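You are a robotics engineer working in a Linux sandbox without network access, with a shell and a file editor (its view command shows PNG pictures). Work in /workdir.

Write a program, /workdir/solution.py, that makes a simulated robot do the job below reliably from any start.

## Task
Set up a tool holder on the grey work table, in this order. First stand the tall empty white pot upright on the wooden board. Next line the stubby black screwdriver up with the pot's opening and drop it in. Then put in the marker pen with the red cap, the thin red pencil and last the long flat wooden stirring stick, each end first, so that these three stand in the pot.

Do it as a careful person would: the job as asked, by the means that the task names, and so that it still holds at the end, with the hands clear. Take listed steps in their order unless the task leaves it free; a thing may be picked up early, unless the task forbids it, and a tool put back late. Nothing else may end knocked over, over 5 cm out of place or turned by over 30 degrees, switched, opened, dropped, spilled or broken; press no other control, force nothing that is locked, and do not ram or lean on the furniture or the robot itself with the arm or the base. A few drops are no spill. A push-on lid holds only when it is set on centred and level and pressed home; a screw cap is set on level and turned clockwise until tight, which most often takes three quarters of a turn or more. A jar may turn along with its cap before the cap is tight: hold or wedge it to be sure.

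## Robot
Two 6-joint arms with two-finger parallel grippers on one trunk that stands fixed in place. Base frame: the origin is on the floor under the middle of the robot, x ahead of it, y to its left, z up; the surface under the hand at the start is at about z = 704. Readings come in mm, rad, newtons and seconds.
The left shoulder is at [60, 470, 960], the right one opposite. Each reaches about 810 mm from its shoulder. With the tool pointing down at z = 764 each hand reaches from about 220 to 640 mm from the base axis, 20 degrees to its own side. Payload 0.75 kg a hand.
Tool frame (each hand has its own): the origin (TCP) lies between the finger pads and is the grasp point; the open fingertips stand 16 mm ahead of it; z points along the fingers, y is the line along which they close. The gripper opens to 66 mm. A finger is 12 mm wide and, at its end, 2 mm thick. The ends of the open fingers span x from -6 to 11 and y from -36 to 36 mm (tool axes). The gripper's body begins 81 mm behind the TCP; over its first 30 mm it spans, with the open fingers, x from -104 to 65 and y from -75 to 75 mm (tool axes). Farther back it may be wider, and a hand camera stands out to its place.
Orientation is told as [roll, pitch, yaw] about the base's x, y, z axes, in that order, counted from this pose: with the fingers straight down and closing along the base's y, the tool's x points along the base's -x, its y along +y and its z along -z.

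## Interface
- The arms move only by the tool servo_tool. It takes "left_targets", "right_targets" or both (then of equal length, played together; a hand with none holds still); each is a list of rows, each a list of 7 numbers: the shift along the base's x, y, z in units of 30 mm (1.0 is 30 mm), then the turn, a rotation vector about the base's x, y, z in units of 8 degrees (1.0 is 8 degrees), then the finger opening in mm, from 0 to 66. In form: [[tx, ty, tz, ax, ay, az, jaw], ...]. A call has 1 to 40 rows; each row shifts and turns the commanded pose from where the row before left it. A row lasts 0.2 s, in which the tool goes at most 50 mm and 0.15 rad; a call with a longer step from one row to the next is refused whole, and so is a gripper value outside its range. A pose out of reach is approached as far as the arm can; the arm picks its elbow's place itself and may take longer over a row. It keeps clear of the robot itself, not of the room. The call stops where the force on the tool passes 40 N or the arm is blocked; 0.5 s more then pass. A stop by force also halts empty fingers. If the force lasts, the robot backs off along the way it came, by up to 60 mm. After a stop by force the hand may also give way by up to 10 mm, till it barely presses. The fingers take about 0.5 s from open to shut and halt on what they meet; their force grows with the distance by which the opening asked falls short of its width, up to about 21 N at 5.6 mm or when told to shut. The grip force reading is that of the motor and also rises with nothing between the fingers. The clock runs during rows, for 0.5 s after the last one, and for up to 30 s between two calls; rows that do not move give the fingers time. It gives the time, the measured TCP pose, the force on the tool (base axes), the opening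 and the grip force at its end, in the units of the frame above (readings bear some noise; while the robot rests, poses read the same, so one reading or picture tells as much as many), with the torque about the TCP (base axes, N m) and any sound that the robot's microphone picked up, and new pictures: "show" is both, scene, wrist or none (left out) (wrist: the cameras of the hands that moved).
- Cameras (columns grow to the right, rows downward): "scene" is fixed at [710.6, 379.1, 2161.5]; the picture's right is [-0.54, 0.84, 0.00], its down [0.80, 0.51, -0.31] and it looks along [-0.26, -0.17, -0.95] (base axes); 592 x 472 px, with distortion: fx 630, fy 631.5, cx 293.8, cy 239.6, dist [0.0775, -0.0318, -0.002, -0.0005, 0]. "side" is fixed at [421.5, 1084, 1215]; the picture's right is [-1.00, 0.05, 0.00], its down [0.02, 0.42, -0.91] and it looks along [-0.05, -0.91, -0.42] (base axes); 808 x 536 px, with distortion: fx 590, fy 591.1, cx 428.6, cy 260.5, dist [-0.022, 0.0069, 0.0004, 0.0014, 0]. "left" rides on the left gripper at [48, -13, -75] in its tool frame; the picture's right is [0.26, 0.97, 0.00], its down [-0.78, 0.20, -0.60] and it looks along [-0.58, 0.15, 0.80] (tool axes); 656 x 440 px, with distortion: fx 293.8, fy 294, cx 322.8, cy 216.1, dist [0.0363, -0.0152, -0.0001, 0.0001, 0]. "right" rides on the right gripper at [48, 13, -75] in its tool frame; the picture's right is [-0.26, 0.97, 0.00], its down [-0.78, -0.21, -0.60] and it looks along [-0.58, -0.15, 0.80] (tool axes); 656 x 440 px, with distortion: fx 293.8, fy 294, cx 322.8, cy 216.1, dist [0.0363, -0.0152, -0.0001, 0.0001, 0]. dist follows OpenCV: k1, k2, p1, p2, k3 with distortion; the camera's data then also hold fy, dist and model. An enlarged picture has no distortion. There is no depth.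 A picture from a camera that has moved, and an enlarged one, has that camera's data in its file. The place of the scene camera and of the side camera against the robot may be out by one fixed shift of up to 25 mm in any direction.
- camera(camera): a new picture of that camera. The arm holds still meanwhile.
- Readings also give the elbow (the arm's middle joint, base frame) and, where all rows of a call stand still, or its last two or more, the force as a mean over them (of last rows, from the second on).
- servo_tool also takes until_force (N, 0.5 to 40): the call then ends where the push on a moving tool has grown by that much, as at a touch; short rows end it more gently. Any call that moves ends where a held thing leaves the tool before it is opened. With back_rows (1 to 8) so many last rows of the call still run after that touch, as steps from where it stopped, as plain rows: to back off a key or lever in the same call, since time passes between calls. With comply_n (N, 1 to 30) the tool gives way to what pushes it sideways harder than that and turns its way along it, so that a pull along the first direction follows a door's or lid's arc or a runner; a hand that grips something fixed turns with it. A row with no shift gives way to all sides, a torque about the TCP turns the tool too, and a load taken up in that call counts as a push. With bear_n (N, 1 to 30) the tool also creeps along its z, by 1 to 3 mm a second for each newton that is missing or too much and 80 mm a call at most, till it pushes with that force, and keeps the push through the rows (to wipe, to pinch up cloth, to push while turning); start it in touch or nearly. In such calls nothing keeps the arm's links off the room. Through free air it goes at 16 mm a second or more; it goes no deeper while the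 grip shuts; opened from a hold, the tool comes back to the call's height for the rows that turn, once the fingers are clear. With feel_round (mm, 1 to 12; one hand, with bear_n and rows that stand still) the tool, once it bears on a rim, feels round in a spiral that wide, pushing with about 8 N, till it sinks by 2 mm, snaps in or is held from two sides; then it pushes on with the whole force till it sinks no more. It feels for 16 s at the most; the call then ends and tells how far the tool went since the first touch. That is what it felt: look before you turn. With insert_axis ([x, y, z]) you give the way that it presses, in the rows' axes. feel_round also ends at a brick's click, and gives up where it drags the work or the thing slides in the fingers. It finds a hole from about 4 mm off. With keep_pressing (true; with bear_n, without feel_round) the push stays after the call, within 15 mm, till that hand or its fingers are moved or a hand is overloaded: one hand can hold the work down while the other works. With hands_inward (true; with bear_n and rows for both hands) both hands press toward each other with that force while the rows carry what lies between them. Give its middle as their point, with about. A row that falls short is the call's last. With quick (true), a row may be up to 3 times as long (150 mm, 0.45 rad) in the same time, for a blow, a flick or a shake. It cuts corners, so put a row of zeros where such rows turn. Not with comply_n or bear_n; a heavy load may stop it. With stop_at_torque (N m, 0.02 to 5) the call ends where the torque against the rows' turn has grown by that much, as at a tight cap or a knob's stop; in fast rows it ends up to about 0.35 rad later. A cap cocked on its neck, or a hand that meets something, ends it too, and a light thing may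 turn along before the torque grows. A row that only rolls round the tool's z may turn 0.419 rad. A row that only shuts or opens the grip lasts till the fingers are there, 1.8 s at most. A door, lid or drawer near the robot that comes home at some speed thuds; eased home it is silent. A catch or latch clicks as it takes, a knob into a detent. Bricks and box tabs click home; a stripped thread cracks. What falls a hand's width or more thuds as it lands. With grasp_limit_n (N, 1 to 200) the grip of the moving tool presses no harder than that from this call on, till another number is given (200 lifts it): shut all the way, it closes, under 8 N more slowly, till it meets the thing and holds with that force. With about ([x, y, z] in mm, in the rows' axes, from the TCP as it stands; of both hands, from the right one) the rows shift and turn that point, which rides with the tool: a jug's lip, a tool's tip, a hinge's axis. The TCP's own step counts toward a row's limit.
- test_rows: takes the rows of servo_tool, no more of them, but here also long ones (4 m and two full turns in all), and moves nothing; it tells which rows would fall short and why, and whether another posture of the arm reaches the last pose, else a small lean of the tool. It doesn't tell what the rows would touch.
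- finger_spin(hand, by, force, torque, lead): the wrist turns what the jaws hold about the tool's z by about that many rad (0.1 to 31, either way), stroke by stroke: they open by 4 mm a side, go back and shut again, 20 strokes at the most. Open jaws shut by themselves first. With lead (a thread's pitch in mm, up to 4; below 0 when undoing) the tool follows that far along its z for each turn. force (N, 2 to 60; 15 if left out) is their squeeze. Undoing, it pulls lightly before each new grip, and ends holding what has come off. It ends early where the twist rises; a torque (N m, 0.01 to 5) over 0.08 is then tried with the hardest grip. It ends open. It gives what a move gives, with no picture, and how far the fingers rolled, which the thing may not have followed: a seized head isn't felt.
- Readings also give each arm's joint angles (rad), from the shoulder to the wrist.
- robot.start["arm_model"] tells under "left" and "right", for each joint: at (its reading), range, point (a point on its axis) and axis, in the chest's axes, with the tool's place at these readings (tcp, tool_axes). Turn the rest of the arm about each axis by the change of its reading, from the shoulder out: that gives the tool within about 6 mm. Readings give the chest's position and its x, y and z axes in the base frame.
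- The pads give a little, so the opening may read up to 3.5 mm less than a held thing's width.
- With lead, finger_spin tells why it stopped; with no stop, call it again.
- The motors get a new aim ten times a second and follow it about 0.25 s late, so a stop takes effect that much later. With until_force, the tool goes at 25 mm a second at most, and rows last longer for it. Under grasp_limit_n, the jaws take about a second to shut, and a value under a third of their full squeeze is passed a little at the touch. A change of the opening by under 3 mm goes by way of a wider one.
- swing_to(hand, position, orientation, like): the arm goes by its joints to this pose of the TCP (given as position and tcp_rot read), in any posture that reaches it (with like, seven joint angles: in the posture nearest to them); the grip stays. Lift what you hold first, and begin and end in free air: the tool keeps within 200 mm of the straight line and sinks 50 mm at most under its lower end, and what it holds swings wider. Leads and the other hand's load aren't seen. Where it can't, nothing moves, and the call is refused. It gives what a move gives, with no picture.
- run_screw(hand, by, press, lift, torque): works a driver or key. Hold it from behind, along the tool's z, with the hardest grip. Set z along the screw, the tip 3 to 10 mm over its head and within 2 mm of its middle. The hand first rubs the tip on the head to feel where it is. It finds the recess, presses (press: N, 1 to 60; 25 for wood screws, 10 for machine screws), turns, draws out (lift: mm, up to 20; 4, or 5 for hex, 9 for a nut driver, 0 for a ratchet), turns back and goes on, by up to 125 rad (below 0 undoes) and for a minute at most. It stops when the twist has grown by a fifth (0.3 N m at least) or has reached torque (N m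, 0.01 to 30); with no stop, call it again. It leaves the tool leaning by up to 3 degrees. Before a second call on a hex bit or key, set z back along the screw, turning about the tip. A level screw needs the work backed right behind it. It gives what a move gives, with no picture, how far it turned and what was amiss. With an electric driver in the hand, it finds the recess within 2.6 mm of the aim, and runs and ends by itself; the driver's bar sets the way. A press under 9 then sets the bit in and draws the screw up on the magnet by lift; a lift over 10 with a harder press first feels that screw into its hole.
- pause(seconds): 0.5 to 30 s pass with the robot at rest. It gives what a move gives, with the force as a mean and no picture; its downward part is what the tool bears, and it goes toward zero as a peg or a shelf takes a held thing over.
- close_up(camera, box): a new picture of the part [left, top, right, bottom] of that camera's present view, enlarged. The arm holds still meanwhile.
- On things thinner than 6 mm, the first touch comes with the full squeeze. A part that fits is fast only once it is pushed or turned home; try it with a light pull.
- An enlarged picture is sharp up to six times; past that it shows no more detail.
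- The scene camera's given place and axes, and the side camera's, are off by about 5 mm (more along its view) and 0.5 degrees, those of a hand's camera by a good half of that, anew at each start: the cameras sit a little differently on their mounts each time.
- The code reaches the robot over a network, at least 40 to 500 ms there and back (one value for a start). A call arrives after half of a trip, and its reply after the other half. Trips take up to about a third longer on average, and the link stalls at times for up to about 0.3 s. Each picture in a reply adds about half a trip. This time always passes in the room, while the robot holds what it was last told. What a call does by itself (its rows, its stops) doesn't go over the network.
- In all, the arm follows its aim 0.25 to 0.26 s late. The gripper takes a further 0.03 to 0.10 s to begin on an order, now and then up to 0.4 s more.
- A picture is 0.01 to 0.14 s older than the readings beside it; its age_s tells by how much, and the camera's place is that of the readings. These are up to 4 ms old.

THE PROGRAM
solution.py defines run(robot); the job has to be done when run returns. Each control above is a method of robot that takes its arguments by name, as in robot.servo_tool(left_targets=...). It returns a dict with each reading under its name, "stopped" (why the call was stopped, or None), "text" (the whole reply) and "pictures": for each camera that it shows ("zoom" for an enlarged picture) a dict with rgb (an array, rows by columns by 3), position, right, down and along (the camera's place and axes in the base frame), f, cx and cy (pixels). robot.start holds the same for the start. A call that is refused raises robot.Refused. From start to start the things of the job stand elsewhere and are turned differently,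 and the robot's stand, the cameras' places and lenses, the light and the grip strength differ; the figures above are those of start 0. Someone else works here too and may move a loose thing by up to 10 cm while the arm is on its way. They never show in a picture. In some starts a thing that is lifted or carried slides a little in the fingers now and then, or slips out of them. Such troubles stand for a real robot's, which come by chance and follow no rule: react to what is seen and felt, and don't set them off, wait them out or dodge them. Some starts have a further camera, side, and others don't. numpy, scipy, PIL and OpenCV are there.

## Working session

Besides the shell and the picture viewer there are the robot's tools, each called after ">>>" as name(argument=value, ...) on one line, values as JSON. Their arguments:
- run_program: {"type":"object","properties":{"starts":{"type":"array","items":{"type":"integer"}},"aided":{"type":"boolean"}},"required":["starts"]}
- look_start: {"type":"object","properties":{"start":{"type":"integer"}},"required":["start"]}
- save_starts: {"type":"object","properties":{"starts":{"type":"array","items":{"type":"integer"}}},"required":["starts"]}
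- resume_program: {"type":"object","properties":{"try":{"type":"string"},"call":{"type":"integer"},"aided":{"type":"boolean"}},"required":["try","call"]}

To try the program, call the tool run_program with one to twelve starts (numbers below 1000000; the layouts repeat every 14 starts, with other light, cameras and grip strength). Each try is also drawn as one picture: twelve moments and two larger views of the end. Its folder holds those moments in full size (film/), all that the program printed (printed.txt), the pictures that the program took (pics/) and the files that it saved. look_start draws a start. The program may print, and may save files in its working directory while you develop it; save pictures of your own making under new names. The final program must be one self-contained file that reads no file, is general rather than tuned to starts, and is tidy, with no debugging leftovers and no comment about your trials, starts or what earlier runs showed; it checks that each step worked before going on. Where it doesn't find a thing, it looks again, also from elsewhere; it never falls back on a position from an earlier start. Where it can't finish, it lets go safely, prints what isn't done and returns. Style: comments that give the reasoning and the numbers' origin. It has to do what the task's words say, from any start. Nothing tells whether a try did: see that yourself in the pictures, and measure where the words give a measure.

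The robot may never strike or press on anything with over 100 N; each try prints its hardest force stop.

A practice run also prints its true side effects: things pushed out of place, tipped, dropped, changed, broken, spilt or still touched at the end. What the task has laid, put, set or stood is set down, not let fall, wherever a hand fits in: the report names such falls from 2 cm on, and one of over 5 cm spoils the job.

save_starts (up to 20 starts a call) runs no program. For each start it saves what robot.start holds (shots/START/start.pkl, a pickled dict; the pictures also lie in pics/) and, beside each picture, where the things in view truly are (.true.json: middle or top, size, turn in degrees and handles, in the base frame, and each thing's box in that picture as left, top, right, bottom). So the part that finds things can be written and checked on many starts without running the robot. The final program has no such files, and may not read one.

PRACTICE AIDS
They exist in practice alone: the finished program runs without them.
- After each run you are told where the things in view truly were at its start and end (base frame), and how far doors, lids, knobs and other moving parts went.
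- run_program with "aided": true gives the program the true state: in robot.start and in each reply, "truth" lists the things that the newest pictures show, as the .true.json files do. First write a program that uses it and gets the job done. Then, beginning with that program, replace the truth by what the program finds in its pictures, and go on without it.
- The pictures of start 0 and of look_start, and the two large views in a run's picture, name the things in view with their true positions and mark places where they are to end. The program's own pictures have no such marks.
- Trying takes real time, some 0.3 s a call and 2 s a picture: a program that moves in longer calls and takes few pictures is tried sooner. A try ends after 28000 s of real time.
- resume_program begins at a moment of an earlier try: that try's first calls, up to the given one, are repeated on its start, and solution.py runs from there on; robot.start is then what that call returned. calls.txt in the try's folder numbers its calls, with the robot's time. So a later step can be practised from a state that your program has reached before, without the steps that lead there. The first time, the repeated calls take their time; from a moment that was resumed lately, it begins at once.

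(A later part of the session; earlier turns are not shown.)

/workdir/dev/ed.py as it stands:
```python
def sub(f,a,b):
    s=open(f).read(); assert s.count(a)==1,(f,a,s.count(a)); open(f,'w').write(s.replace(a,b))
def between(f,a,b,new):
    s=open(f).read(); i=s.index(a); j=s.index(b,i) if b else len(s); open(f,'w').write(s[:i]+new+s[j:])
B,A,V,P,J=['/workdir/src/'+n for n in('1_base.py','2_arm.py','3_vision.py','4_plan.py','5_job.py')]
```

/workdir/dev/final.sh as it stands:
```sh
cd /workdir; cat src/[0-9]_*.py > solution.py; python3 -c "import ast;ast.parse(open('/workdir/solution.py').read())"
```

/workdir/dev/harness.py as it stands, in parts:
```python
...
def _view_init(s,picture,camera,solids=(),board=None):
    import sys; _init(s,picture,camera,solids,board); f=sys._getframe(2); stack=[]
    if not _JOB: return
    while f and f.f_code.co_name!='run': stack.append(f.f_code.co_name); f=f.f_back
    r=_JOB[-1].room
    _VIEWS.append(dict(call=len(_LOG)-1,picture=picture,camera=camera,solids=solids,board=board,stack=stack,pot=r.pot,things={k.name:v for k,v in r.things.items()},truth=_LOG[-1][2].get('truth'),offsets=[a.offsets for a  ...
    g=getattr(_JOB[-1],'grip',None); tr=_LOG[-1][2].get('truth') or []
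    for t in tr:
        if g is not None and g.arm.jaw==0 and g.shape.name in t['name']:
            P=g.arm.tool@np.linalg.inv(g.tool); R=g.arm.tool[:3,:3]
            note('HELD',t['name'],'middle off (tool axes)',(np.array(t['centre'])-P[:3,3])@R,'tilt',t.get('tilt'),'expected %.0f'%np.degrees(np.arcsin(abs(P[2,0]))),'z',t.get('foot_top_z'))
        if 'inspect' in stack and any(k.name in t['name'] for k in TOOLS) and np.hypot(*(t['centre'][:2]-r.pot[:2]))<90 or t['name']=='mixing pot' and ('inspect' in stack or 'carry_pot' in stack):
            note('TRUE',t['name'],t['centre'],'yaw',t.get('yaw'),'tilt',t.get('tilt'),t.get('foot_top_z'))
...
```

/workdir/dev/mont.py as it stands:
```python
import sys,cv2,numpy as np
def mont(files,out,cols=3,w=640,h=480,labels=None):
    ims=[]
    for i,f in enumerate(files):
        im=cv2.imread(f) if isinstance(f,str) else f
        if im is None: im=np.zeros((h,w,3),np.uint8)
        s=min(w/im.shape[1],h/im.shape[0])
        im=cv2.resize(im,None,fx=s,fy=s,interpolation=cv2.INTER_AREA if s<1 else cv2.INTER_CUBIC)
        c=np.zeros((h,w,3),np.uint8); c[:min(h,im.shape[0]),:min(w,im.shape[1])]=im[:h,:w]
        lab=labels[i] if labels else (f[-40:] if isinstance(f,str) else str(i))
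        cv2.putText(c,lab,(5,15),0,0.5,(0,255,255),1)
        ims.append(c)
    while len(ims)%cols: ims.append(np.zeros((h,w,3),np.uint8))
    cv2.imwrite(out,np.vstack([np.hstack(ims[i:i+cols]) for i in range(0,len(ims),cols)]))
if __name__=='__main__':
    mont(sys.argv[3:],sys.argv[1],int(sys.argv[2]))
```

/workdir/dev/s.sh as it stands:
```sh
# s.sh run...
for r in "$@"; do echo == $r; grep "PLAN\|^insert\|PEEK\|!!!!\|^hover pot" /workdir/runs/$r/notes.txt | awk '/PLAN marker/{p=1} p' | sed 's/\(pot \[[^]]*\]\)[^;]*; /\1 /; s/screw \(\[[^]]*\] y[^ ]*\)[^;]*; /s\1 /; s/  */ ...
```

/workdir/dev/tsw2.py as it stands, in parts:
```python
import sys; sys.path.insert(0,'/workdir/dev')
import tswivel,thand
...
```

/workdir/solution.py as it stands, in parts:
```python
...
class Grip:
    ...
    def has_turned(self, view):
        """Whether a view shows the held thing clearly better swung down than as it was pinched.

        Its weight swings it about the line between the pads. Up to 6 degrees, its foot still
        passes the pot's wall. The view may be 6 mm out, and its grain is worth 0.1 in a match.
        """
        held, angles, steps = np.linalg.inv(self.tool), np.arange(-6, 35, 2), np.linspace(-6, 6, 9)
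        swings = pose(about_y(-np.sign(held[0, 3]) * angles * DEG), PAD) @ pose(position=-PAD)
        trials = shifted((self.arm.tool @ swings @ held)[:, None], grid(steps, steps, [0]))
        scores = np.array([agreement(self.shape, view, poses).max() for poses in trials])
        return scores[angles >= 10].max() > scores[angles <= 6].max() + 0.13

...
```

```bash
cd /workdir; for s in 133 144 116 141 146 117 163 127 143 124 148 122; do echo "--- $s"; grep -h "SKEW\|!!!\|PLAN pen\|PLAN sti\|HELD pen\|TRUE pencil\|TRUE mixing\|^insert" runs/051_start$s/notes.txt | awk '/PLAN pen/{p=1} p' | sed 's/  */ /g; s/\.0//g; s/middle off (tool axes)//; s/Setback while putting in//' | uniq | cut -c1-125; done
```

```text
--- 133
PLAN pencil right cost 0.70 end -1 slant 30 lean 0 goal [341.19 77.76 805.38] [ 05 -0.17 0.98]
SKEW pencil 14 deg cost 1 foot [ 18. -31. 5.] real [ 52. -23. 8.] r 57 pot [328. 127. 716.]
HELD pencil  [-5.53 -07 141] tilt 93 expected 80 z [879, 1049]
insert 4.57556568738687
TRUE mixing pot [335, 126, 781] yaw 101 tilt 0 [716, 846]
TRUE pencil [325, 119, 786] yaw 167 tilt 131 [719, 854]
PLAN stick left cost 0.30 end -1 slant 22 lean 0 goal [328.85 69.6 839.34] [-04 -0.14 0.99]
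SKEW stick 14 deg cost 0.5 foot [ 12. -36. 5.] real [ 12. -80. 4.] r 81 pot [331. 124. 716.]
!!!!!  the stick: the stick has turned in the fingers
TRUE mixing pot [335, 126, 781] yaw 101 tilt 0 [716, 846]
TRUE pencil [325, 119, 786] yaw 167 tilt 131 [719, 854]
TRUE mixing pot [335, 126, 781] yaw 101 tilt 0 [716, 846]
TRUE pencil [325, 119, 786] yaw 167 tilt 131 [719, 854]
PLAN stick left cost 0.20 end -1 slant 22 lean 0 goal [328.85 69.6 839.34] [-04 -0.14 0.99]
insert 4.357837901226844
TRUE mixing pot [335, 126, 781] yaw 101 tilt 0 [716, 846]
TRUE pencil [325, 119, 786] yaw 167 tilt 131 [719, 854]
--- 144
PLAN pencil right cost 0.44 end 1 slant 30 lean -0 goal [346.95 -895 805.38] [ 0.12 0.12 -0.98]
HELD pencil  [-3.3 5.62 64] tilt 89 expected 80 z [878, 1049]
insert 3.308983279496829
TRUE mixing pot [393, -55, 781] yaw -176 tilt 0 [716, 846]
TRUE pencil [354, -91, 805] yaw 46 tilt 89 [720, 891]
PLAN stick left cost 12 end 1 slant 30 lean -0 goal [328.6 -51.85 839.34] [ 0.14 -04 -0.99]
SKEW stick 10 deg cost 0.5 foot [35. 9. 5.] real [67. 9. 3.] r 68 pot [383. -54. 716.]
insert 3.9446683891401335
TRUE mixing pot [403, -53, 781] yaw -177 tilt 0 [716, 846]
TRUE pencil [412, -66, 787] yaw -171 tilt 95 [718, 855]
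--- 116
PLAN pencil right cost 0.33 end 1 slant 30 lean -0 goal [353.51 -99.15 805.38] [ 09 0.15 -0.98]
SKEW pencil 8 deg cost 0.3 foot [-18. -31. 5.] real [ 0. -42. 7.] r 42 pot [379. -55. 716.]
HELD pencil  [-9.3 2.61 171] tilt 94 expected 81 z [879, 1049]
insert 4.634207354235514
TRUE mixing pot [391, -59, 781] yaw -177 tilt 0 [716, 846]
TRUE pencil [371, -64, 787] yaw -53 tilt 126 [718, 857]
PLAN stick left cost 16 end -1 slant 30 lean 0 goal [432.11 -44. 839.34] [ 0.14 -0. 0.99]
SKEW stick 8 deg cost 0.6 foot [36. 12. 5.] real [62. 5. 3.] r 62 pot [379. -56. 716.]
insert 3811973379040865
TRUE mixing pot [405, -55, 781] yaw -174 tilt 0 [716, 846]
TRUE pencil [386, -61, 787] yaw -50 tilt 126 [718, 857]
TRUE mixing pot [405, -55, 781] yaw -174 tilt 0 [716, 846]
TRUE pencil [386, -61, 787] yaw -50 tilt 126 [718, 857]
--- 141
PLAN pencil right cost 1.75 end -1 slant 45 lean 0 goal [353.69 68.43 804.78] [-0.19 0.11 0.98]
SKEW pencil 13 deg cost 0.4 foot [ -9. -35. 5.] real [ 21. -44. 9.] r 49 pot [396. 44. 716.]
HELD pencil  [-43 2.21 8.28] tilt 105 expected 80 z [877, 1045]
!!!!!  the pencil: the pencil has turned in the fingers
TRUE mixing pot [394, 45, 781] yaw -172 tilt 0 [716, 846]
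PLAN pencil right cost 1.75 end -1 slant 45 lean 0 goal [352.69 70.43 804.78] [-0.19 0.11 0.98]
HELD pencil  [3.46 3.11 0.23] tilt 85 expected 77 z [874, 1045]
insert 3.933863951133617
TRUE mixing pot [393, 46, 781] yaw -173 tilt 0 [716, 846]
TRUE pencil [347, 68, 805] yaw 148 tilt 85 [720, 890]
PLAN stick left cost 0.26 end -1 slant 22 lean 0 goal [379.27 -8.96 838.86] [-05 -0.17 0.98]
SKEW stick 13 deg cost 0.3 foot [ -8. -37. 5.] real [-27. -72. 4.] r 77 pot [394. 46. 716.]
insert 5.268802665554858
TRUE mixing pot [383, 13, 781] yaw -168 tilt 0 [716, 846]
TRUE pencil [391, 21, 786] yaw 6 tilt 99 [719, 854]
--- 146
PLAN pencil right cost 1.56 end -1 slant -30 lean -0 goal [ 387. -175.98 805.38] [ 0. -0.17 0.98]
SKEW pencil 12 deg cost 1.8 foot [-25. -25. 5.] real [-41. -1. 10.] r 41 pot [ 387. -125. 716.]
HELD pencil  [ 4.57 4.13 12.98] tilt 103 expected 82 z [878, 1047]
!!!!!  the pencil: the pencil has turned in the fingers
TRUE mixing pot [392, -126, 781] yaw 84 tilt 0 [716, 846]
PLAN pencil right cost 1.68 end -1 slant -30 lean -0 goal [ 387. -175.98 805.38] [ 0. -0.17 0.98]
HELD pencil  [ 3.56 -0.4 10.36] tilt 92 expected 80 z [875, 1046]
insert 3503167239539835
TRUE mixing pot [392, -126, 781] yaw 84 tilt 0 [716, 846]
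TRUE pencil [398, -177, 805] yaw -93 tilt 94 [720, 890]
PLAN stick left cost 0.83 end -1 slant 30 lean 0 goal [389.15 -70.6 839.34] [04 0.14 0.99]
SKEW stick 12 deg cost 0.3 foot [-2. 38. 5.] real [-12. 3. 14.] r 12 pot [ 387. -125. 716.]
insert 23.920909865252383
!!!!!  the stick: the stick met something on its way down
TRUE mixing pot [387, -129, 781] yaw 85 tilt 0 [716, 846]
TRUE pencil [367, -139, 788] yaw 143 tilt 99 [719, 858]
TRUE mixing pot [387, -129, 781] yaw 85 tilt 0 [716, 846]
TRUE pencil [367, -139, 788] yaw 143 tilt 99 [719, 858]
PLAN stick left cost 0.98 end 1 slant 13 lean -0 goal [384.15 -73.6 839.34] [-04 -0.14 -0.99]
insert 4.964968641401356
TRUE mixing pot [387, -128, 781] yaw 86 tilt 0 [716, 846]
TRUE pencil [367, -139, 788] yaw 143 tilt 99 [719, 858]
--- 117
PLAN pencil right cost 1.15 end -1 slant 38 lean 0 goal [430.95 1175 805.38] [-0.12 0.12 0.98]
HELD pencil  [1.2 14 3.87] tilt 89 expected 80 z [872, 1043]
insert 3.689617765240655
TRUE mixing pot [467, 79, 781] yaw 49 tilt 0 [716, 846]
TRUE pencil [432, 118, 805] yaw 148 tilt 88 [720, 890]
PLAN stick left cost 0.79 end -1 slant 22 lean 0 goal [4812 133.32 839.22] [04 0.15 0.99]
SKEW stick 12 deg cost 0.2 foot [ 9. 35. 5.] real [ 0. 1. 15.] r 1 pot [467. 81. 716.]
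insert 18.76612200186537
!!!!!  the stick: the stick met something on its way down
TRUE mixing pot [470, 75, 781] yaw 49 tilt 0 [716, 846]
TRUE pencil [445, 73, 789] yaw -109 tilt 119 [718, 859]
TRUE mixing pot [470, 75, 781] yaw 49 tilt 0 [716, 846]
TRUE pencil [445, 73, 789] yaw -109 tilt 119 [718, 859]
PLAN stick left cost 0.78 end -1 slant 22 lean 0 goal [496.34 125.19 839.34] [04 0.14 0.99]
insert 4.915157714907991
TRUE mixing pot [470, 75, 781] yaw 49 tilt 0 [716, 846]
TRUE pencil [445, 73, 789] yaw -109 tilt 119 [718, 859]
--- 163
PLAN pencil right cost 0.42 end 1 slant 30 lean -0 goal [419.81 -53.24 805.38] [ 05 0.17 -0.98]
HELD pencil  [1.78 4.64 3.52] tilt 86 expected 80 z [878, 1049]
insert 3.421753488883496
TRUE mixing pot [438, -1, 781] yaw -120 tilt 0 [716, 846]
TRUE pencil [424, -51, 805] yaw 86 tilt 85 [719, 890]
PLAN stick left cost 0.49 end -1 slant 22 lean 0 goal [420. 49.11 839.34] [-0. 0.14 0.99]
SKEW stick 10 deg cost 0.5 foot [-12. 36. 5.] real [-12. 5. 13.] r 13 pot [432. -4. 716.]
!!!!!  the stick: the stick has turned in the fingers
TRUE mixing pot [438, -1, 781] yaw -120 tilt 0 [716, 846]
TRUE pencil [424, -51, 805] yaw 86 tilt 85 [719, 890]
TRUE mixing pot [438, -1, 781] yaw -120 tilt 0 [716, 846]
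TRUE pencil [424, -51, 805] yaw 86 tilt 85 [719, 890]
PLAN stick left cost 0.49 end 1 slant 22 lean -0 goal [422. 49.11 839.34] [-0. -0.14 -0.99]
!!!!!  the stick: stopped (left hand): the held thing left the tool; the commanded pose is now the measured one
TRUE mixing pot [438, -1, 781] yaw -120 tilt 0 [716, 846]
TRUE pencil [424, -51, 805] yaw 86 tilt 85 [719, 890]
TRUE mixing pot [438, -1, 781] yaw -120 tilt 0 [716, 846]
TRUE pencil [424, -51, 805] yaw 86 tilt 85 [719, 890]
PLAN stick left cost 0.48 end 1 slant 22 lean -0 goal [422. 49.11 839.34] [-0. -0.14 -0.99]
insert 4.424171691286915
TRUE mixing pot [438, -2, 781] yaw -120 tilt 0 [716, 846]
TRUE pencil [424, -52, 805] yaw 85 tilt 85 [719, 890]
--- 127
PLAN pencil right cost 1.74 end -1 slant 45 lean 0 goal [389.35 4.81 804.78] [-06 -0.21 0.98]
HELD pencil  [ 5.28 1.52 -1.58] tilt 94 expected 78 z [873, 1043]
insert 2.5501398952991394
TRUE mixing pot [399, 52, 781] yaw -173 tilt 0 [716, 846]
TRUE pencil [386, 5, 804] yaw -102 tilt 94 [720, 889]
PLAN stick left cost 0.39 end -1 slant 22 lean 0 goal [349.68 662 839.22] [-0.15 04 0.99]
SKEW stick 13 deg cost 0.4 foot [-35. 9. 5.] real [ 2. -1. 16.] r 2 pot [402. 52. 716.]
insert 2.471313539240441
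TRUE mixing pot [404, 67, 781] yaw -172 tilt 0 [716, 846]
TRUE pencil [391, 18, 804] yaw -92 tilt 92 [720, 889]
--- 143
PLAN pencil right cost 0.47 end 1 slant 30 lean -0 goal [385.51 -79.15 805.38] [ 09 0.15 -0.98]
SKEW pencil 12 deg cost 0.8 foot [ -9. -35. 5.] real [ 16. -50. 7.] r 52 pot [411. -35. 716.]
HELD pencil  [-7.8 2.7 9.65] tilt 98 expected 81 z [880, 1050]
!!!!!  the pencil: the pencil has turned in the fingers
TRUE mixing pot [411, -34, 781] yaw -75 tilt 0 [716, 846]
PLAN pencil right cost 0.47 end 1 slant 30 lean -0 goal [385.51 -79.15 805.38] [ 09 0.15 -0.98]
HELD pencil  [-1.66 2.5 -1.78] tilt 90 expected 81 z [879, 1049]
insert 238458241618173
TRUE mixing pot [411, -34, 781] yaw -75 tilt 0 [716, 846]
TRUE pencil [385, -78, 805] yaw 60 tilt 90 [720, 890]
PLAN stick left cost 0.57 end 1 slant 30 lean -0 goal [436.34 -83.19 839.34] [-04 0.14 -0.99]
SKEW stick 12 deg cost 0.7 foot [ 18. -31. 5.] real [ 28. -67. 4.] r 72 pot [411. -35. 716.]
insert 5.430938432684798
TRUE mixing pot [418, -45, 781] yaw -78 tilt 0 [716, 846]
TRUE pencil [385, -85, 804] yaw 38 tilt 94 [719, 890]
--- 124
PLAN pencil right cost 0.48 end -1 slant 30 lean 0 goal [ 422.51 -116.15 805.38] [-09 -0.15 0.98]
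HELD pencil  [ 68 -4.48 -14] tilt 93 expected 80 z [872, 1043]
insert 3.8698342493270275
TRUE mixing pot [454, -71, 781] yaw 24 tilt 0 [716, 846]
TRUE pencil [427, -116, 805] yaw -118 tilt 89 [720, 890]
PLAN stick left cost 0.28 end -1 slant 22 lean 0 goal [ 4744 -122.83 8391] [ 04 -0.16 0.99]
SKEW stick 9 deg cost 0.5 foot [ 21. -32. 5.] real [ 28. -60. 3.] r 66 pot [448. -72. 716.]
insert 6.351904708735333
TRUE mixing pot [465, -88, 781] yaw 21 tilt 0 [716, 846]
TRUE pencil [429, -126, 805] yaw -151 tilt 83 [719, 890]
--- 148
PLAN pencil right cost 1.26 end 1 slant 38 lean -0 goal [499.81 35.35 804.78] [ 0.21 06 -0.98]
HELD pencil  [ 1.34 2.77 -2.49] tilt 95 expected 78 z [877, 1048]
insert 4.784739592087703
TRUE mixing pot [544, 49, 781] yaw -4 tilt 0 [716, 846]
TRUE pencil [496, 32, 804] yaw 3 tilt 95 [719, 889]
PLAN stick left cost 1.19 end 1 slant 13 lean -0 goal [520.66 95.19 839.34] [ 04 -0.14 -0.99]
SKEW stick 10 deg cost 0.7 foot [-21. 32. 5.] real [-13. 3. 12.] r 14 pot [546. 47. 716.]
insert 3.2114476517283492
TRUE mixing pot [553, 43, 781] yaw -3 tilt 0 [716, 846]
TRUE pencil [505, 25, 804] yaw 2 tilt 95 [719, 889]
--- 122
PLAN pencil right cost 0.89 end 1 slant 30 lean -0 goal [ 340.95 -1915 805.38] [ 0.12 0.12 -0.98]
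HELD pencil  [-1.74 0.96 0.84] tilt 90 expected 80 z [880, 1051]
insert 4.6083986331518645
TRUE mixing pot [375, -154, 781] yaw 103 tilt 0 [716, 846]
TRUE pencil [338, -192, 805] yaw 44 tilt 90 [720, 891]
PLAN stick left cost 1.64 end -1 slant 22 lean 0 goal [ 3922 -102.68 839.22] [04 0.15 0.99]
SKEW stick 12 deg cost 1.7 foot [-2. 38. 5.] real [-12. 1. 15.] r 12 pot [ 378. -155. 716.]
!!!!!  the stick: the stick has turned in the fingers
TRUE mixing pot [375, -154, 781] yaw 103 tilt 0 [716, 846]
TRUE pencil [338, -192, 805] yaw 44 tilt 90 [720, 891]
TRUE mixing pot [375, -154, 781] yaw 103 tilt 0 [716, 846]
TRUE pencil [338, -192, 805] yaw 44 tilt 90 [720, 891]
PLAN stick left cost 1.58 end 1 slant 22 lean -0 goal [ 3922 -102.68 839.22] [-04 -0.15 -0.99]
insert 3.39131721309559
TRUE mixing pot [375, -154, 781] yaw 103 tilt 0 [716, 846]
TRUE pencil [338, -192, 805] yaw 44 tilt 90 [720, 891]
```

```bash
cd /workdir; cat > /tmp/e.py <<'EOF'
import sys; sys.path.insert(0,'/workdir/dev')
from ed import *
sub(P,'''        Its weight swings it about the line between the pads. Up to 6 degrees, its foot still
        passes the pot's wall. The view may be 6 mm out, and its grain is worth 0.1 in a match.
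''','''        Its weight swings it about the line between the pads; up to 6 degrees do little harm. The
        view may be 6 mm out, and matches that differ by 0.1 may do so through grain and shade.
''')
EOF
python3 /tmp/e.py && sh dev/final.sh && python3 dev/lint.py; mkdir -p bak/src_052; cp src/*.py bak/src_052/; cp solution.py bak/final_052.py; diff bak/final_047.py solution.py; awk 'length>100' solution.py
```

```text
unused global run
unused function run
251a252
> PAD = np.array([0.0, 0.0, 10.0])            # where the pads bear on a thing taken off the table
788a790
> LAST_DESCENT = 40.0         # straight down to its place: the lying screwdriver's height and 7 mm
1017a1020,1028
> def way_in(pot, foot, rise):
>     """Shift from a thing's place in the pot to where it passes, `rise` higher, on its way in.
> 
>     Its foot enters by the middle of the opening, so that it misses the rim even if the thing
>     has swung by 15 degrees in the fingers, and moves over to its place only within the pot.
>     """
>     return rise * UP + (pot - foot) * [1, 1, 0] * ramp(rise, LAST_DESCENT, POT_HEIGHT + 10)
> 
> 
1031c1042,1043
<     way_down = np.array([points + rise * UP for rise in range(0, 150, 10)])
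---
>     way_down = np.array([points + way_in(room.pot, points[..., -1:, :], rise)
>                          for rise in range(0, 150, 10)])
1082,1084c1094,1108
<     def foot_height(self, tool):
<         foot = np.array([[self.end * self.shape.length / 2, 0, 0]])
<         return transform(tool @ np.linalg.inv(self.tool), foot)[..., 0, 2]
---
>     def has_turned(self, view):
>         """Whether a view shows the held thing clearly better swung down than as it was pinched.
> 
>         Its weight swings it about the line between the pads; up to 6 degrees do little harm. The
>         view may be 6 mm out, and matches that differ by 0.1 may do so through grain and shade.
>         """
>         held, angles, steps = np.linalg.inv(self.tool), np.arange(-6, 35, 2), np.linspace(-6, 6, 9)
>         swings = pose(about_y(-np.sign(held[0, 3]) * angles * DEG), PAD) @ pose(position=-PAD)
>         trials = shifted((self.arm.tool @ swings @ held)[:, None], grid(steps, steps, [0]))
>         scores = np.array([agreement(self.shape, view, poses).max() for poses in trials])
>         return scores[angles >= 10].max() > scores[angles <= 6].max() + 0.13
> 
>     def foot(self, tool):
>         end = np.array([[self.end * self.shape.length / 2, 0, 0]])
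>         return transform(tool @ np.linalg.inv(self.tool), end)[..., 0, :]
1087,1089c1111,1114
<         """The pose straight above the release pose at which the thing's foot clears the rim."""
<         rise = room.pot[2] + POT_HEIGHT + 35 - self.foot_height(release)
<         return shifted(release, np.multiply.outer(rise, UP))
---
>         """The pose on the way to the release pose at which the thing's foot clears the rim."""
>         foot = self.foot(release)
>         rise = room.pot[2] + POT_HEIGHT + 35 - foot[..., 2:]
>         return shifted(release, way_in(room.pot, foot, rise))
1330c1355
<     def recheck_pot(self):
---
>     def recheck_pot(self, view):
1336d1360
<         view = self.scene_view(room.pot + POT_HEIGHT * UP)
1564,1565c1588,1589
<         """Line the held thing up over the opening and take it straight down to its release pose."""
<         room, arm = self.room, grip.arm
---
>         """Line the held thing up over the opening and take it down to its release pose."""
>         room, arm, tries = self.room, grip.arm, self.lifted.count(grip.shape)
1569c1593,1598
<         self.recheck_pot()
---
>         view = self.scene_view(room.pot + POT_HEIGHT * UP)
>         self.recheck_pot(view)
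>         # A long thing that hangs askew would push the light pot over unfelt. If it seems so at
>         # try after try, that is a look-alike behind it rather than a slip.
>         if grip.shape is not SCREWDRIVER and tries <= 2 and grip.has_turned(view):
>             raise Setback(f"the {grip.shape.name} has turned in the fingers")
1572c1601
<         arm.settle(shifted(release, 40 * UP), 3, 7)
---
>         arm.settle(shifted(release, LAST_DESCENT * UP), 3, 7)
1575c1604
<         to_floor = grip.foot_height(release) < room.pot[2] + POT_FLOOR + 5
---
>         to_floor = grip.foot(release)[2] < room.pot[2] + POT_FLOOR + 5
1581c1610
<         if left > min(8 + 4 * self.lifted.count(grip.shape), 22):
---
>         if left > min(8 + 4 * tries, 22):
```

>>> run_program(starts=[150,151,152,153,154,155,156,157,158,159,160,161])

```text
start 150: the program ran to its end; ended at 441 s after 330 calls; force stops 0; side effects: none; picture: runs/052_start150/film.png
truly, at the start (base frame, mm): mixing pot middle [378.0, 102.0, 769.0], turned 111.0 degrees; sample board middle [388.0, -146.0, 710.0], turned -76.0 degrees; stubby screwdriver middle [491.0, -536.0, 720.0], turned 80.0 degrees; marker pen middle [418.0, -383.0, 713.0], turned 1.0 degrees; pencil middle [384.0, -516.0, 708.0], turned -43.0 degrees; stirring stick middle [473.0, 360.0, 708.0], turned 116.0 degrees; lifter lever middle [359.0, -650.0, 766.0], turned to 48.0 degrees (shut 48.0, open 0.0); suction lifter middle [380.0, -650.0, 760.0], turned -90.0 degrees
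truly, at the end (base frame, mm): mixing pot middle [381.0, -147.0, 781.0], turned 104.0 degrees; sample board middle [388.0, -146.0, 710.0], turned -76.0 degrees; stubby screwdriver middle [377.0, -147.0, 736.0], turned -21.0 degrees; marker pen middle [418.0, -126.0, 787.0], turned -155.0 degrees; pencil middle [345.0, -185.0, 805.0], turned -140.0 degrees; stirring stick middle [387.0, -91.0, 839.0], turned 75.0 degrees; lifter lever middle [359.0, -650.0, 766.0], turned to 48.0 degrees (shut 48.0, open 0.0); suction lifter middle [380.0, -650.0, 760.0], turned -90.0 degrees
truly, parts that move: lifter lever turns from 48 (shut) to 0 (open) degrees: 48 at the start, 48 to 48 on the way, 48 at the end
Setback while putting in the pencil: the fingers missed the pencil

start 151: the program ran to its end; ended at 648 s after 431 calls; force stops 0; side effects: none; picture: runs/052_start151/film.png
truly, at the start (base frame, mm): mixing pot middle [386.0, 234.0, 769.0], turned -111.0 degrees; sample board middle [384.0, -40.0, 710.0], turned -22.0 degrees; stubby screwdriver middle [485.0, -446.0, 720.0], turned 116.0 degrees; marker pen middle [315.0, -263.0, 713.0], turned 98.0 degrees; pencil middle [522.0, -279.0, 708.0], turned 76.0 degrees; stirring stick middle [453.0, 461.0, 708.0], turned 38.0 degrees
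truly, at the end (base frame, mm): mixing pot middle [384.0, -39.0, 781.0], turned -117.0 degrees; sample board middle [384.0, -40.0, 710.0], turned -22.0 degrees; stubby screwdriver middle [378.0, -42.0, 736.0], turned -31.0 degrees; marker pen middle [416.0, -20.0, 786.0], turned -153.0 degrees; pencil middle [356.0, -83.0, 805.0], turned 60.0 degrees; stirring stick middle [403.0, -92.0, 839.0], turned 119.0 degrees; lifter lever middle [358.0, -600.0, 766.0], turned to 48.0 degrees (shut 48.0, open 0.0); suction lifter middle [380.0, -600.0, 760.0], turned -90.0 degrees
truly, parts that move: lifter lever turns from 48 (shut) to 0 (open) degrees: 48 at the start, 48 to 48 on the way, 48 at the end
Setback while putting in the screwdriver: stopped (right hand): the held thing left the tool; the commanded pose is now the measured one
Setback while putting in the marker: the marker is not to be seen in the pot

start 152: the program ran to its end; ended at 353 s after 305 calls; force stops 0; side effects: none; picture: runs/052_start152/film.png
truly, at the start (base frame, mm): mixing pot middle [424.0, 144.0, 769.0], turned -7.0 degrees; sample board middle [462.0, -81.0, 710.0], turned -18.0 degrees; stubby screwdriver middle [424.0, -487.0, 720.0], turned 55.0 degrees; marker pen middle [332.0, -227.0, 713.0], turned -180.0 degrees; pencil middle [351.0, -327.0, 708.0], turned 13.0 degrees; stirring stick middle [325.0, 360.0, 708.0], turned 57.0 degrees
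truly, at the end (base frame, mm): mixing pot middle [460.0, -67.0, 781.0], turned 30.0 degrees; sample board middle [462.0, -81.0, 710.0], turned -18.0 degrees; stubby screwdriver middle [454.0, -69.0, 736.0], turned -27.0 degrees; marker pen middle [490.0, -48.0, 787.0], turned -147.0 degrees; pencil middle [432.0, -111.0, 805.0], turned -117.0 degrees; stirring stick middle [461.0, -12.0, 839.0], turned 73.0 degrees; lifter lever middle [359.0, -650.0, 766.0], turned to 48.0 degrees (shut 48.0, open 0.0); suction lifter middle [380.0, -650.0, 760.0], turned -90.0 degrees
truly, parts that move: lifter lever turns from 48 (shut) to 0 (open) degrees: 48 at the start, 48 to 48 on the way, 48 at the end

start 153: the program ran to its end; ended at 495 s after 315 calls; force stops 0; side effects: none; picture: runs/052_start153/film.png
truly, at the start (base frame, mm): mixing pot middle [375.0, 244.0, 769.0], turned -174.0 degrees; sample board middle [400.0, 47.0, 710.0], turned 173.0 degrees; stubby screwdriver middle [352.0, -345.0, 720.0], turned -113.0 degrees; marker pen middle [355.0, -146.0, 713.0], turned -47.0 degrees; pencil middle [343.0, -235.0, 708.0], turned -8.0 degrees; stirring stick middle [458.0, 413.0, 708.0], turned 29.0 degrees
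truly, at the end (base frame, mm): mixing pot middle [384.0, 52.0, 781.0], turned -174.0 degrees; sample board middle [400.0, 47.0, 710.0], turned 173.0 degrees; stubby screwdriver middle [383.0, 58.0, 736.0], turned -18.0 degrees; marker pen middle [385.0, 15.0, 787.0], turned 90.0 degrees; pencil middle [429.0, 79.0, 805.0], turned 30.0 degrees; stirring stick middle [380.0, 109.0, 839.0], turned -77.0 degrees; lifter lever middle [358.0, -600.0, 766.0], turned to 48.0 degrees (shut 48.0, open 0.0); suction lifter middle [380.0, -600.0, 760.0], turned -90.0 degrees
truly, parts that move: lifter lever turns from 48 (shut) to 0 (open) degrees: 48 at the start, 48 to 48 on the way, 48 at the end
Setback while standing the pot on the board: the pot is not where it was

start 154: the program ran to its end; ended at 472 s after 386 calls; force stops 0; side effects: none; picture: runs/052_start154/film.png
truly, at the start (base frame, mm): mixing pot middle [526.0, 339.0, 769.0], turned 16.0 degrees; sample board middle [458.0, 29.0, 710.0], turned -172.0 degrees; stubby screwdriver middle [353.0, -187.0, 720.0], turned -175.0 degrees; marker pen middle [364.0, -133.0, 713.0], turned 176.0 degrees; pencil middle [505.0, -195.0, 708.0], turned -170.0 degrees; stirring stick middle [466.0, 543.0, 708.0], turned -21.0 degrees
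truly, at the end (base frame, mm): mixing pot middle [470.0, 37.0, 781.0], turned 21.0 degrees; sample board middle [458.0, 29.0, 710.0], turned -172.0 degrees; stubby screwdriver middle [478.0, 34.0, 733.0], turned -147.0 degrees; marker pen middle [461.0, 75.0, 787.0], turned 99.0 degrees; pencil middle [468.0, -13.0, 804.0], turned -91.0 degrees; stirring stick middle [518.0, 9.0, 839.0], turned -15.0 degrees; lifter lever middle [409.0, -700.0, 766.0], turned to 48.0 degrees (shut 48.0, open 0.0); suction lifter middle [430.0, -700.0, 760.0], turned -90.0 degrees
truly, parts that move: lifter lever turns from 48 (shut) to 0 (open) degrees: 48 at the start, 48 to 48 on the way, 48 at the end
Setback while putting in the stick: stopped in row 2 (left hand): the held thing left the tool; the commanded pose is now the measured one

start 155: the program ran to its end; ended at 460 s after 388 calls; force stops 0; side effects: none; picture: runs/052_start155/film.png
truly, at the start (base frame, mm): mixing pot middle [471.0, 279.0, 769.0], turned -174.0 degrees; sample board middle [389.0, 36.0, 710.0], turned 98.0 degrees; stubby screwdriver middle [377.0, -335.0, 720.0], turned 61.0 degrees; marker pen middle [430.0, -120.0, 713.0], turned 0.0 degrees; pencil middle [512.0, -280.0, 708.0], turned -144.0 degrees; stirring stick middle [519.0, 475.0, 708.0], turned 123.0 degrees
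truly, at the end (base frame, mm): mixing pot middle [398.0, 28.0, 781.0], turned -169.0 degrees; sample board middle [389.0, 36.0, 710.0], turned 98.0 degrees; stubby screwdriver middle [399.0, 22.0, 737.0], turned 118.0 degrees; marker pen middle [419.0, 60.0, 787.0], turned 60.0 degrees; pencil middle [358.0, 1.0, 803.0], turned -125.0 degrees; stirring stick middle [346.0, 52.0, 844.0], turned 166.0 degrees; lifter lever middle [409.0, -700.0, 766.0], turned to 48.0 degrees (shut 48.0, open 0.0); suction lifter middle [430.0, -700.0, 760.0], turned -90.0 degrees
truly, parts that move: lifter lever turns from 48 (shut) to 0 (open) degrees: 48 at the start, 48 to 48 on the way, 48 at the end

start 156: the program ran to its end; ended at 351 s after 304 calls; force stops 0; side effects: none; picture: runs/052_start156/film.png
truly, at the start (base frame, mm): mixing pot middle [365.0, 486.0, 769.0], turned 38.0 degrees; sample board middle [381.0, 100.0, 710.0], turned 66.0 degrees; stubby screwdriver middle [510.0, -226.0, 720.0], turned -4.0 degrees; marker pen middle [402.0, -93.0, 713.0], turned -14.0 degrees; pencil middle [307.0, -186.0, 708.0], turned 24.0 degrees; stirring stick middle [393.0, 610.0, 708.0], turned 2.0 degrees
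truly, at the end (base frame, mm): mixing pot middle [383.0, 99.0, 781.0], turned 37.0 degrees; sample board middle [381.0, 100.0, 710.0], turned 66.0 degrees; stubby screwdriver middle [385.0, 98.0, 734.0], turned -154.0 degrees; marker pen middle [372.0, 61.0, 787.0], turned 79.0 degrees; pencil middle [344.0, 135.0, 805.0], turned 136.0 degrees; stirring stick middle [388.0, 155.0, 838.0], turned 76.0 degrees; lifter lever middle [358.0, -600.0, 766.0], turned to 48.0 degrees (shut 48.0, open 0.0); suction lifter middle [380.0, -600.0, 760.0], turned -90.0 degrees
truly, parts that move: lifter lever turns from 48 (shut) to 0 (open) degrees: 48 at the start, 48 to 48 on the way, 48 at the end

start 157: the program ran to its end; ended at 393 s after 341 calls; force stops 0; side effects: none; picture: runs/052_start157/film.png
truly, at the start (base frame, mm): mixing pot middle [403.0, 213.0, 769.0], turned -82.0 degrees; sample board middle [415.0, -41.0, 710.0], turned 17.0 degrees; stubby screwdriver middle [451.0, -349.0, 720.0], turned -22.0 degrees; marker pen middle [585.0, -186.0, 713.0], turned 77.0 degrees; pencil middle [427.0, -245.0, 708.0], turned 144.0 degrees; stirring stick middle [438.0, 470.0, 708.0], turned -101.0 degrees
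truly, at the end (base frame, mm): mixing pot middle [428.0, -35.0, 781.0], turned -84.0 degrees; sample board middle [415.0, -41.0, 710.0], turned 16.0 degrees; stubby screwdriver middle [433.0, -33.0, 736.0], turned 165.0 degrees; marker pen middle [417.0, 3.0, 787.0], turned -76.0 degrees; pencil middle [393.0, -73.0, 804.0], turned 55.0 degrees; stirring stick middle [436.0, -90.0, 840.0], turned 93.0 degrees; lifter lever middle [409.0, -650.0, 766.0], turned to 48.0 degrees (shut 48.0, open 0.0); suction lifter middle [430.0, -650.0, 760.0], turned -90.0 degrees
truly, parts that move: lifter lever turns from 48 (shut) to 0 (open) degrees: 48 at the start, 48 to 48 on the way, 48 at the end

start 158: the program ran to its end; ended at 380 s after 304 calls; force stops 0; side effects: none; picture: runs/052_start158/film.png
truly, at the start (base frame, mm): mixing pot middle [333.0, 179.0, 769.0], turned -178.0 degrees; sample board middle [381.0, -52.0, 710.0], turned 147.0 degrees; stubby screwdriver middle [312.0, -480.0, 720.0], turned -143.0 degrees; marker pen middle [509.0, -245.0, 713.0], turned 21.0 degrees; pencil middle [476.0, -419.0, 708.0], turned -69.0 degrees; stirring stick middle [439.0, 316.0, 708.0], turned -164.0 degrees; tiling sponge middle [630.0, 275.0, 727.0]
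truly, at the end (base frame, mm): mixing pot middle [389.0, -57.0, 781.0], turned -177.0 degrees; sample board middle [381.0, -52.0, 710.0], turned 147.0 degrees; stubby screwdriver middle [392.0, -61.0, 736.0], turned 134.0 degrees; marker pen middle [398.0, -21.0, 787.0], turned 69.0 degrees; pencil middle [363.0, -103.0, 805.0], turned 62.0 degrees; stirring stick middle [333.0, -67.0, 838.0], turned -175.0 degrees
truly, parts that move: lifter lever turns from 48 (shut) to 0 (open) degrees: 48 at the start, 48 to 48 on the way, 48 at the end

start 159: the program ran to its end; ended at 438 s after 308 calls; force stops 0; side effects: none; picture: runs/052_start159/film.png
truly, at the start (base frame, mm): mixing pot middle [431.0, 372.0, 769.0], turned 57.0 degrees; sample board middle [465.0, 92.0, 710.0], turned -28.0 degrees; stubby screwdriver middle [465.0, -342.0, 720.0], turned -4.0 degrees; marker pen middle [380.0, -97.0, 713.0], turned 156.0 degrees; pencil middle [446.0, -285.0, 708.0], turned 175.0 degrees; stirring stick middle [397.0, 521.0, 708.0], turned 6.0 degrees
truly, at the end (base frame, mm): mixing pot middle [460.0, 82.0, 781.0], turned 51.0 degrees; sample board middle [465.0, 92.0, 710.0], turned -28.0 degrees; stubby screwdriver middle [459.0, 77.0, 734.0], turned 179.0 degrees; marker pen middle [439.0, 45.0, 788.0], turned -121.0 degrees; pencil middle [423.0, 118.0, 805.0], turned 136.0 degrees; stirring stick middle [474.0, 138.0, 839.0], turned 75.0 degrees; lifter lever middle [408.0, -700.0, 766.0], turned to 48.0 degrees (shut 48.0, open 0.0); suction lifter middle [430.0, -700.0, 760.0], turned -90.0 degrees
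truly, parts that move: lifter lever turns from 48 (shut) to 0 (open) degrees: 48 at the start, 48 to 48 on the way, 48 at the end

start 160: the program ran to its end; ended at 408 s after 303 calls; force stops 0; side effects: none; picture: runs/052_start160/film.png
truly, at the start (base frame, mm): mixing pot middle [486.0, 91.0, 769.0], turned 78.0 degrees; sample board middle [407.0, -137.0, 710.0], turned 2.0 degrees; stubby screwdriver middle [476.0, -505.0, 720.0], turned -133.0 degrees; marker pen middle [555.0, -293.0, 713.0], turned 162.0 degrees; pencil middle [361.0, -325.0, 708.0], turned -144.0 degrees; stirring stick middle [482.0, 283.0, 708.0], turned 10.0 degrees
truly, at the end (base frame, mm): mixing pot middle [401.0, -118.0, 781.0], turned 88.0 degrees; sample board middle [407.0, -137.0, 710.0], turned 2.0 degrees; stubby screwdriver middle [393.0, -119.0, 736.0], turned -54.0 degrees; marker pen middle [436.0, -120.0, 787.0], turned 3.0 degrees; pencil middle [356.0, -147.0, 805.0], turned -143.0 degrees; stirring stick middle [414.0, -64.0, 840.0], turned -91.0 degrees; lifter lever middle [409.0, -650.0, 766.0], turned to 48.0 degrees (shut 48.0, open 0.0); suction lifter middle [430.0, -650.0, 760.0], turned -90.0 degrees
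truly, parts that move: lifter lever turns from 48 (shut) to 0 (open) degrees: 48 at the start, 48 to 48 on the way, 48 at the end

start 161: the program ran to its end; ended at 454 s after 347 calls; force stops 0; side effects: none; picture: runs/052_start161/film.png
truly, at the start (base frame, mm): mixing pot middle [418.0, 339.0, 769.0], turned 97.0 degrees; sample board middle [345.0, 134.0, 710.0], turned 170.0 degrees; stubby screwdriver middle [305.0, -129.0, 720.0], turned -103.0 degrees; marker pen middle [389.0, -24.0, 713.0], turned 171.0 degrees; pencil middle [474.0, -193.0, 708.0], turned -103.0 degrees; stirring stick middle [359.0, 495.0, 708.0], turned -11.0 degrees; tiling sponge middle [630.0, 575.0, 727.0]
truly, at the end (base frame, mm): mixing pot middle [335.0, 134.0, 781.0], turned 100.0 degrees; sample board middle [345.0, 134.0, 710.0], turned 170.0 degrees; stubby screwdriver middle [330.0, 138.0, 736.0], turned 0.0 degrees; marker pen middle [354.0, 169.0, 787.0], turned -121.0 degrees; pencil middle [346.0, 83.0, 805.0], turned -68.0 degrees; stirring stick middle [292.0, 96.0, 839.0], turned -149.0 degrees; lifter lever middle [358.0, -600.0, 766.0], turned to 48.0 degrees (shut 48.0, open 0.0); suction lifter middle [380.0, -600.0, 760.0], turned -90.0 degrees
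truly, parts that move: lifter lever turns from 48 (shut) to 0 (open) degrees: 48 at the start, 48 to 48 on the way, 48 at the end
```

```bash
cd /workdir; ls runs/052_start151 runs/052_start151/film; ls runs/052_start151/pics | grep png | tr '\n' ' '; cat > /tmp/v.py <<'EOF'
import sys,glob,cv2; sys.path.insert(0,'/workdir/dev')
from mont import mont
ims=[];labs=[]
for d in sorted(glob.glob('runs/%s_*'%sys.argv[1])):
    f=sorted(x for x in glob.glob(d+'/film/*') if x.endswith(('png','jpg')))
    im=cv2.imread(f[11] if len(f)>11 else f[-1]); h,w=im.shape[:2]
    ims.append(im[int(h*.2):int(h*.85),int(w*.08):int(w*.75)]); labs.append(d[-3:])
mont(ims,'/tmp/v.png',4,440,340,labs)
EOF
python3 /tmp/v.py 052
```

```text
runs/052_start151:
calls.txt
film
film.png
pics
printed.txt
solution.py

runs/052_start151/film:
00_0s.png
01_35s.png
02_69s.png
03_93s.png
04_136s.png
05_175s.png
06_263s.png
07_343s.png
08_425s.png
09_483s.png
10_561s.png
11_648s.png
000_left.png 000_right.png 000_scene.png 000_side.png 008_scene.png 013_left.png 016_left.png 020_left.png 024_left.png 027_left.png 030_left.png 039_right.png 042_right.png 047_right.png 052_right.png 056_right.png 060_right.png 065_scene.png 066_zoom.png 067_scene.png 071_left.png 076_left.png 093_zoom.png 112_left.png 117_scene.png 120_right.png 125_right.png 145_scene.png 148_right.png 152_right.png 182_scene.png 185_right.png 188_right.png 207_zoom.png 229_right.png 234_scene.png 237_right.png 240_right.png 260_zoom.png 283_right.png 291_left.png 297_scene.png 301_right.png 305_right.png 311_right.png 318_right.png 340_zoom.png 363_right.png 367_scene.png 368_zoom.png 372_right.png 377_right.png 395_zoom.png 415_right.png 419_scene.png 422_left.png 427_left.png 446_zoom.png 474_right.png 
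```

View /tmp/v.png

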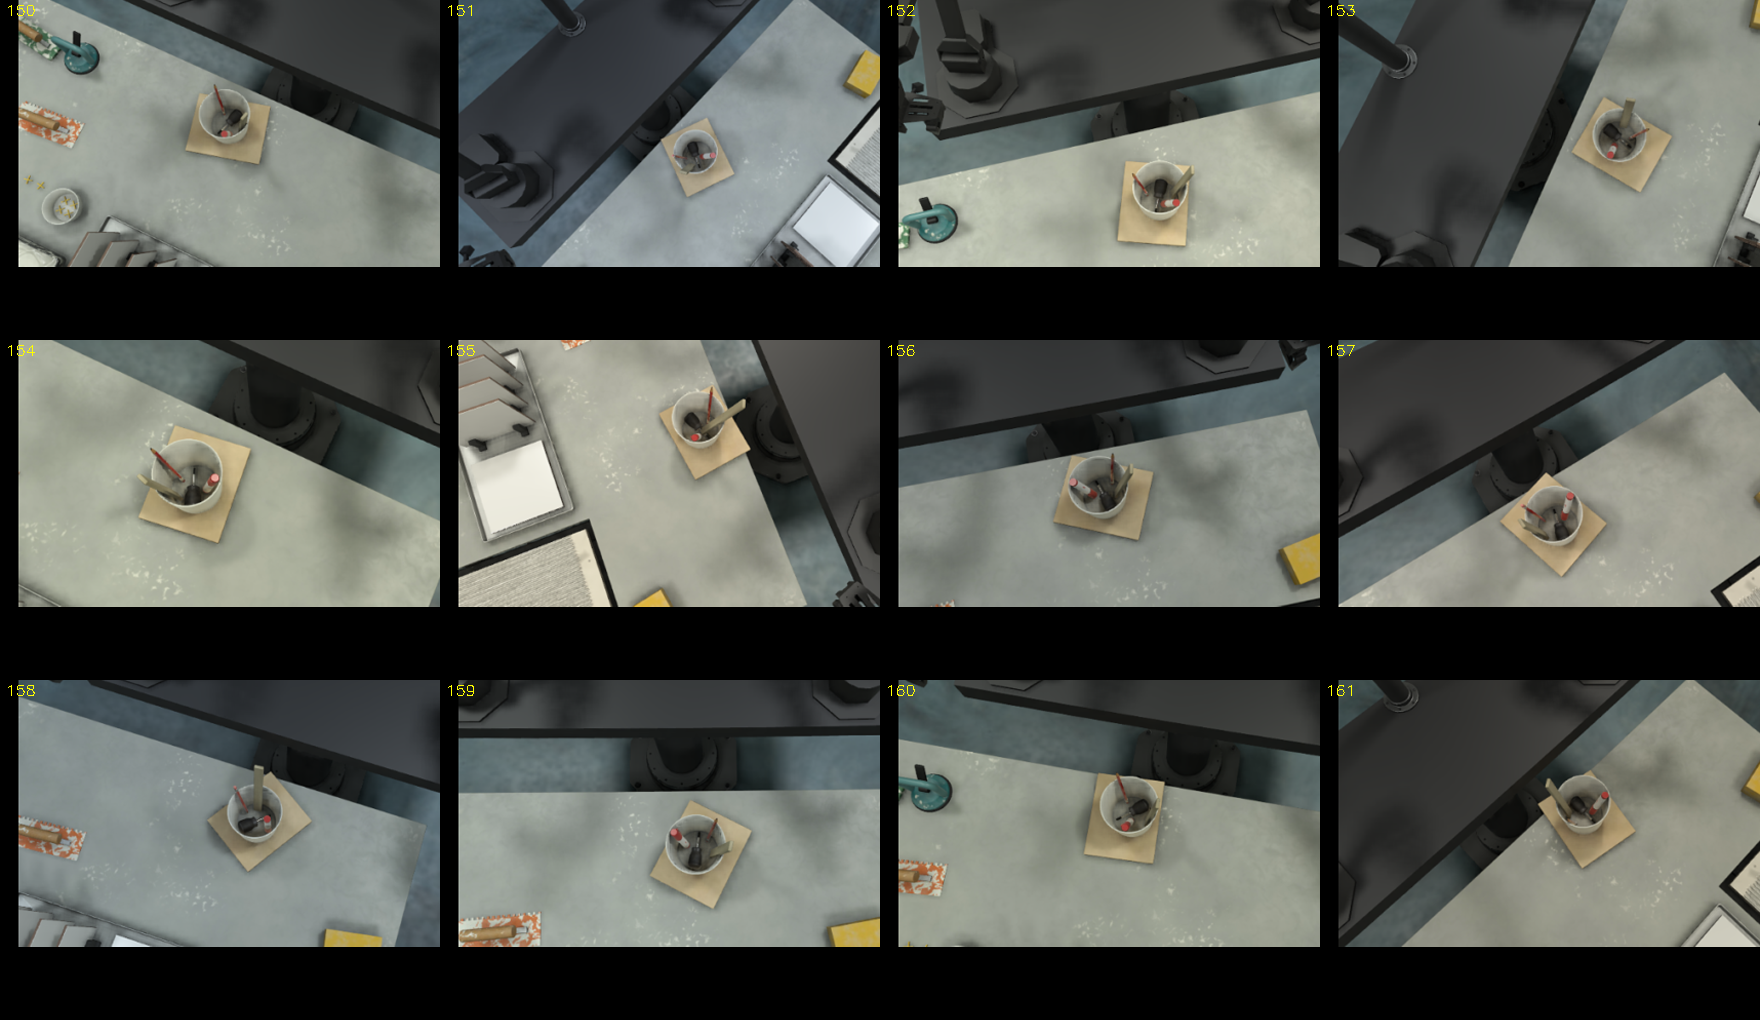

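```bash
cd /workdir/runs/052_start151/pics; python3 /workdir/dev/mont.py /tmp/v.png 3 237_right.png 240_right.png 260_zoom.png 283_right.png 291_left.png 297_scene.png 301_right.png 318_right.png 340_zoom.png; sed -n 215,265p ../calls.txt | cut -c1-170
```

```text
215 313.9 s servo_tool
216 315.4 s servo_tool
217 317.8 s servo_tool
218 320.2 s swing_to
219 322.2 s swing_to
220 324.2 s swing_to
221 325.6 s swing_to
222 327.0 s swing_to
223 328.1 s servo_tool
224 328.6 s close_up
225 330.2 s servo_tool
226 331.2 s servo_tool
227 335.1 s servo_tool
228 336.1 s servo_tool
229 337.6 s servo_tool
230 339.1 s servo_tool
231 340.6 s servo_tool
232 341.8 s servo_tool
233 342.9 s servo_tool
234 344.0 s servo_tool
235 345.1 s servo_tool
236 347.6 s servo_tool
237 348.9 s servo_tool
238 350.1 s servo_tool
239 351.4 s servo_tool
240 353.6 s servo_tool
241 355.9 s servo_tool
242 358.3 s servo_tool
243 360.1 s swing_to
244 361.7 s swing_to
245 362.1 s camera
246 364.9 s swing_to
247 366.5 s swing_to
248 368.0 s swing_to
249 369.5 s swing_to
250 371.0 s swing_to
251 372.5 s swing_to
252 373.9 s swing_to
253 374.3 s camera
254 376.7 s swing_to
255 378.2 s swing_to
256 379.6 s swing_to
257 381.1 s swing_to
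258 381.5 s camera
259 384.8 s swing_to
260 386.3 s swing_to
261 387.8 s swing_to
262 388.1 s camera
263 391.4 s swing_to
264 393.5 s swing_to
265 395.6 s swing_to
```

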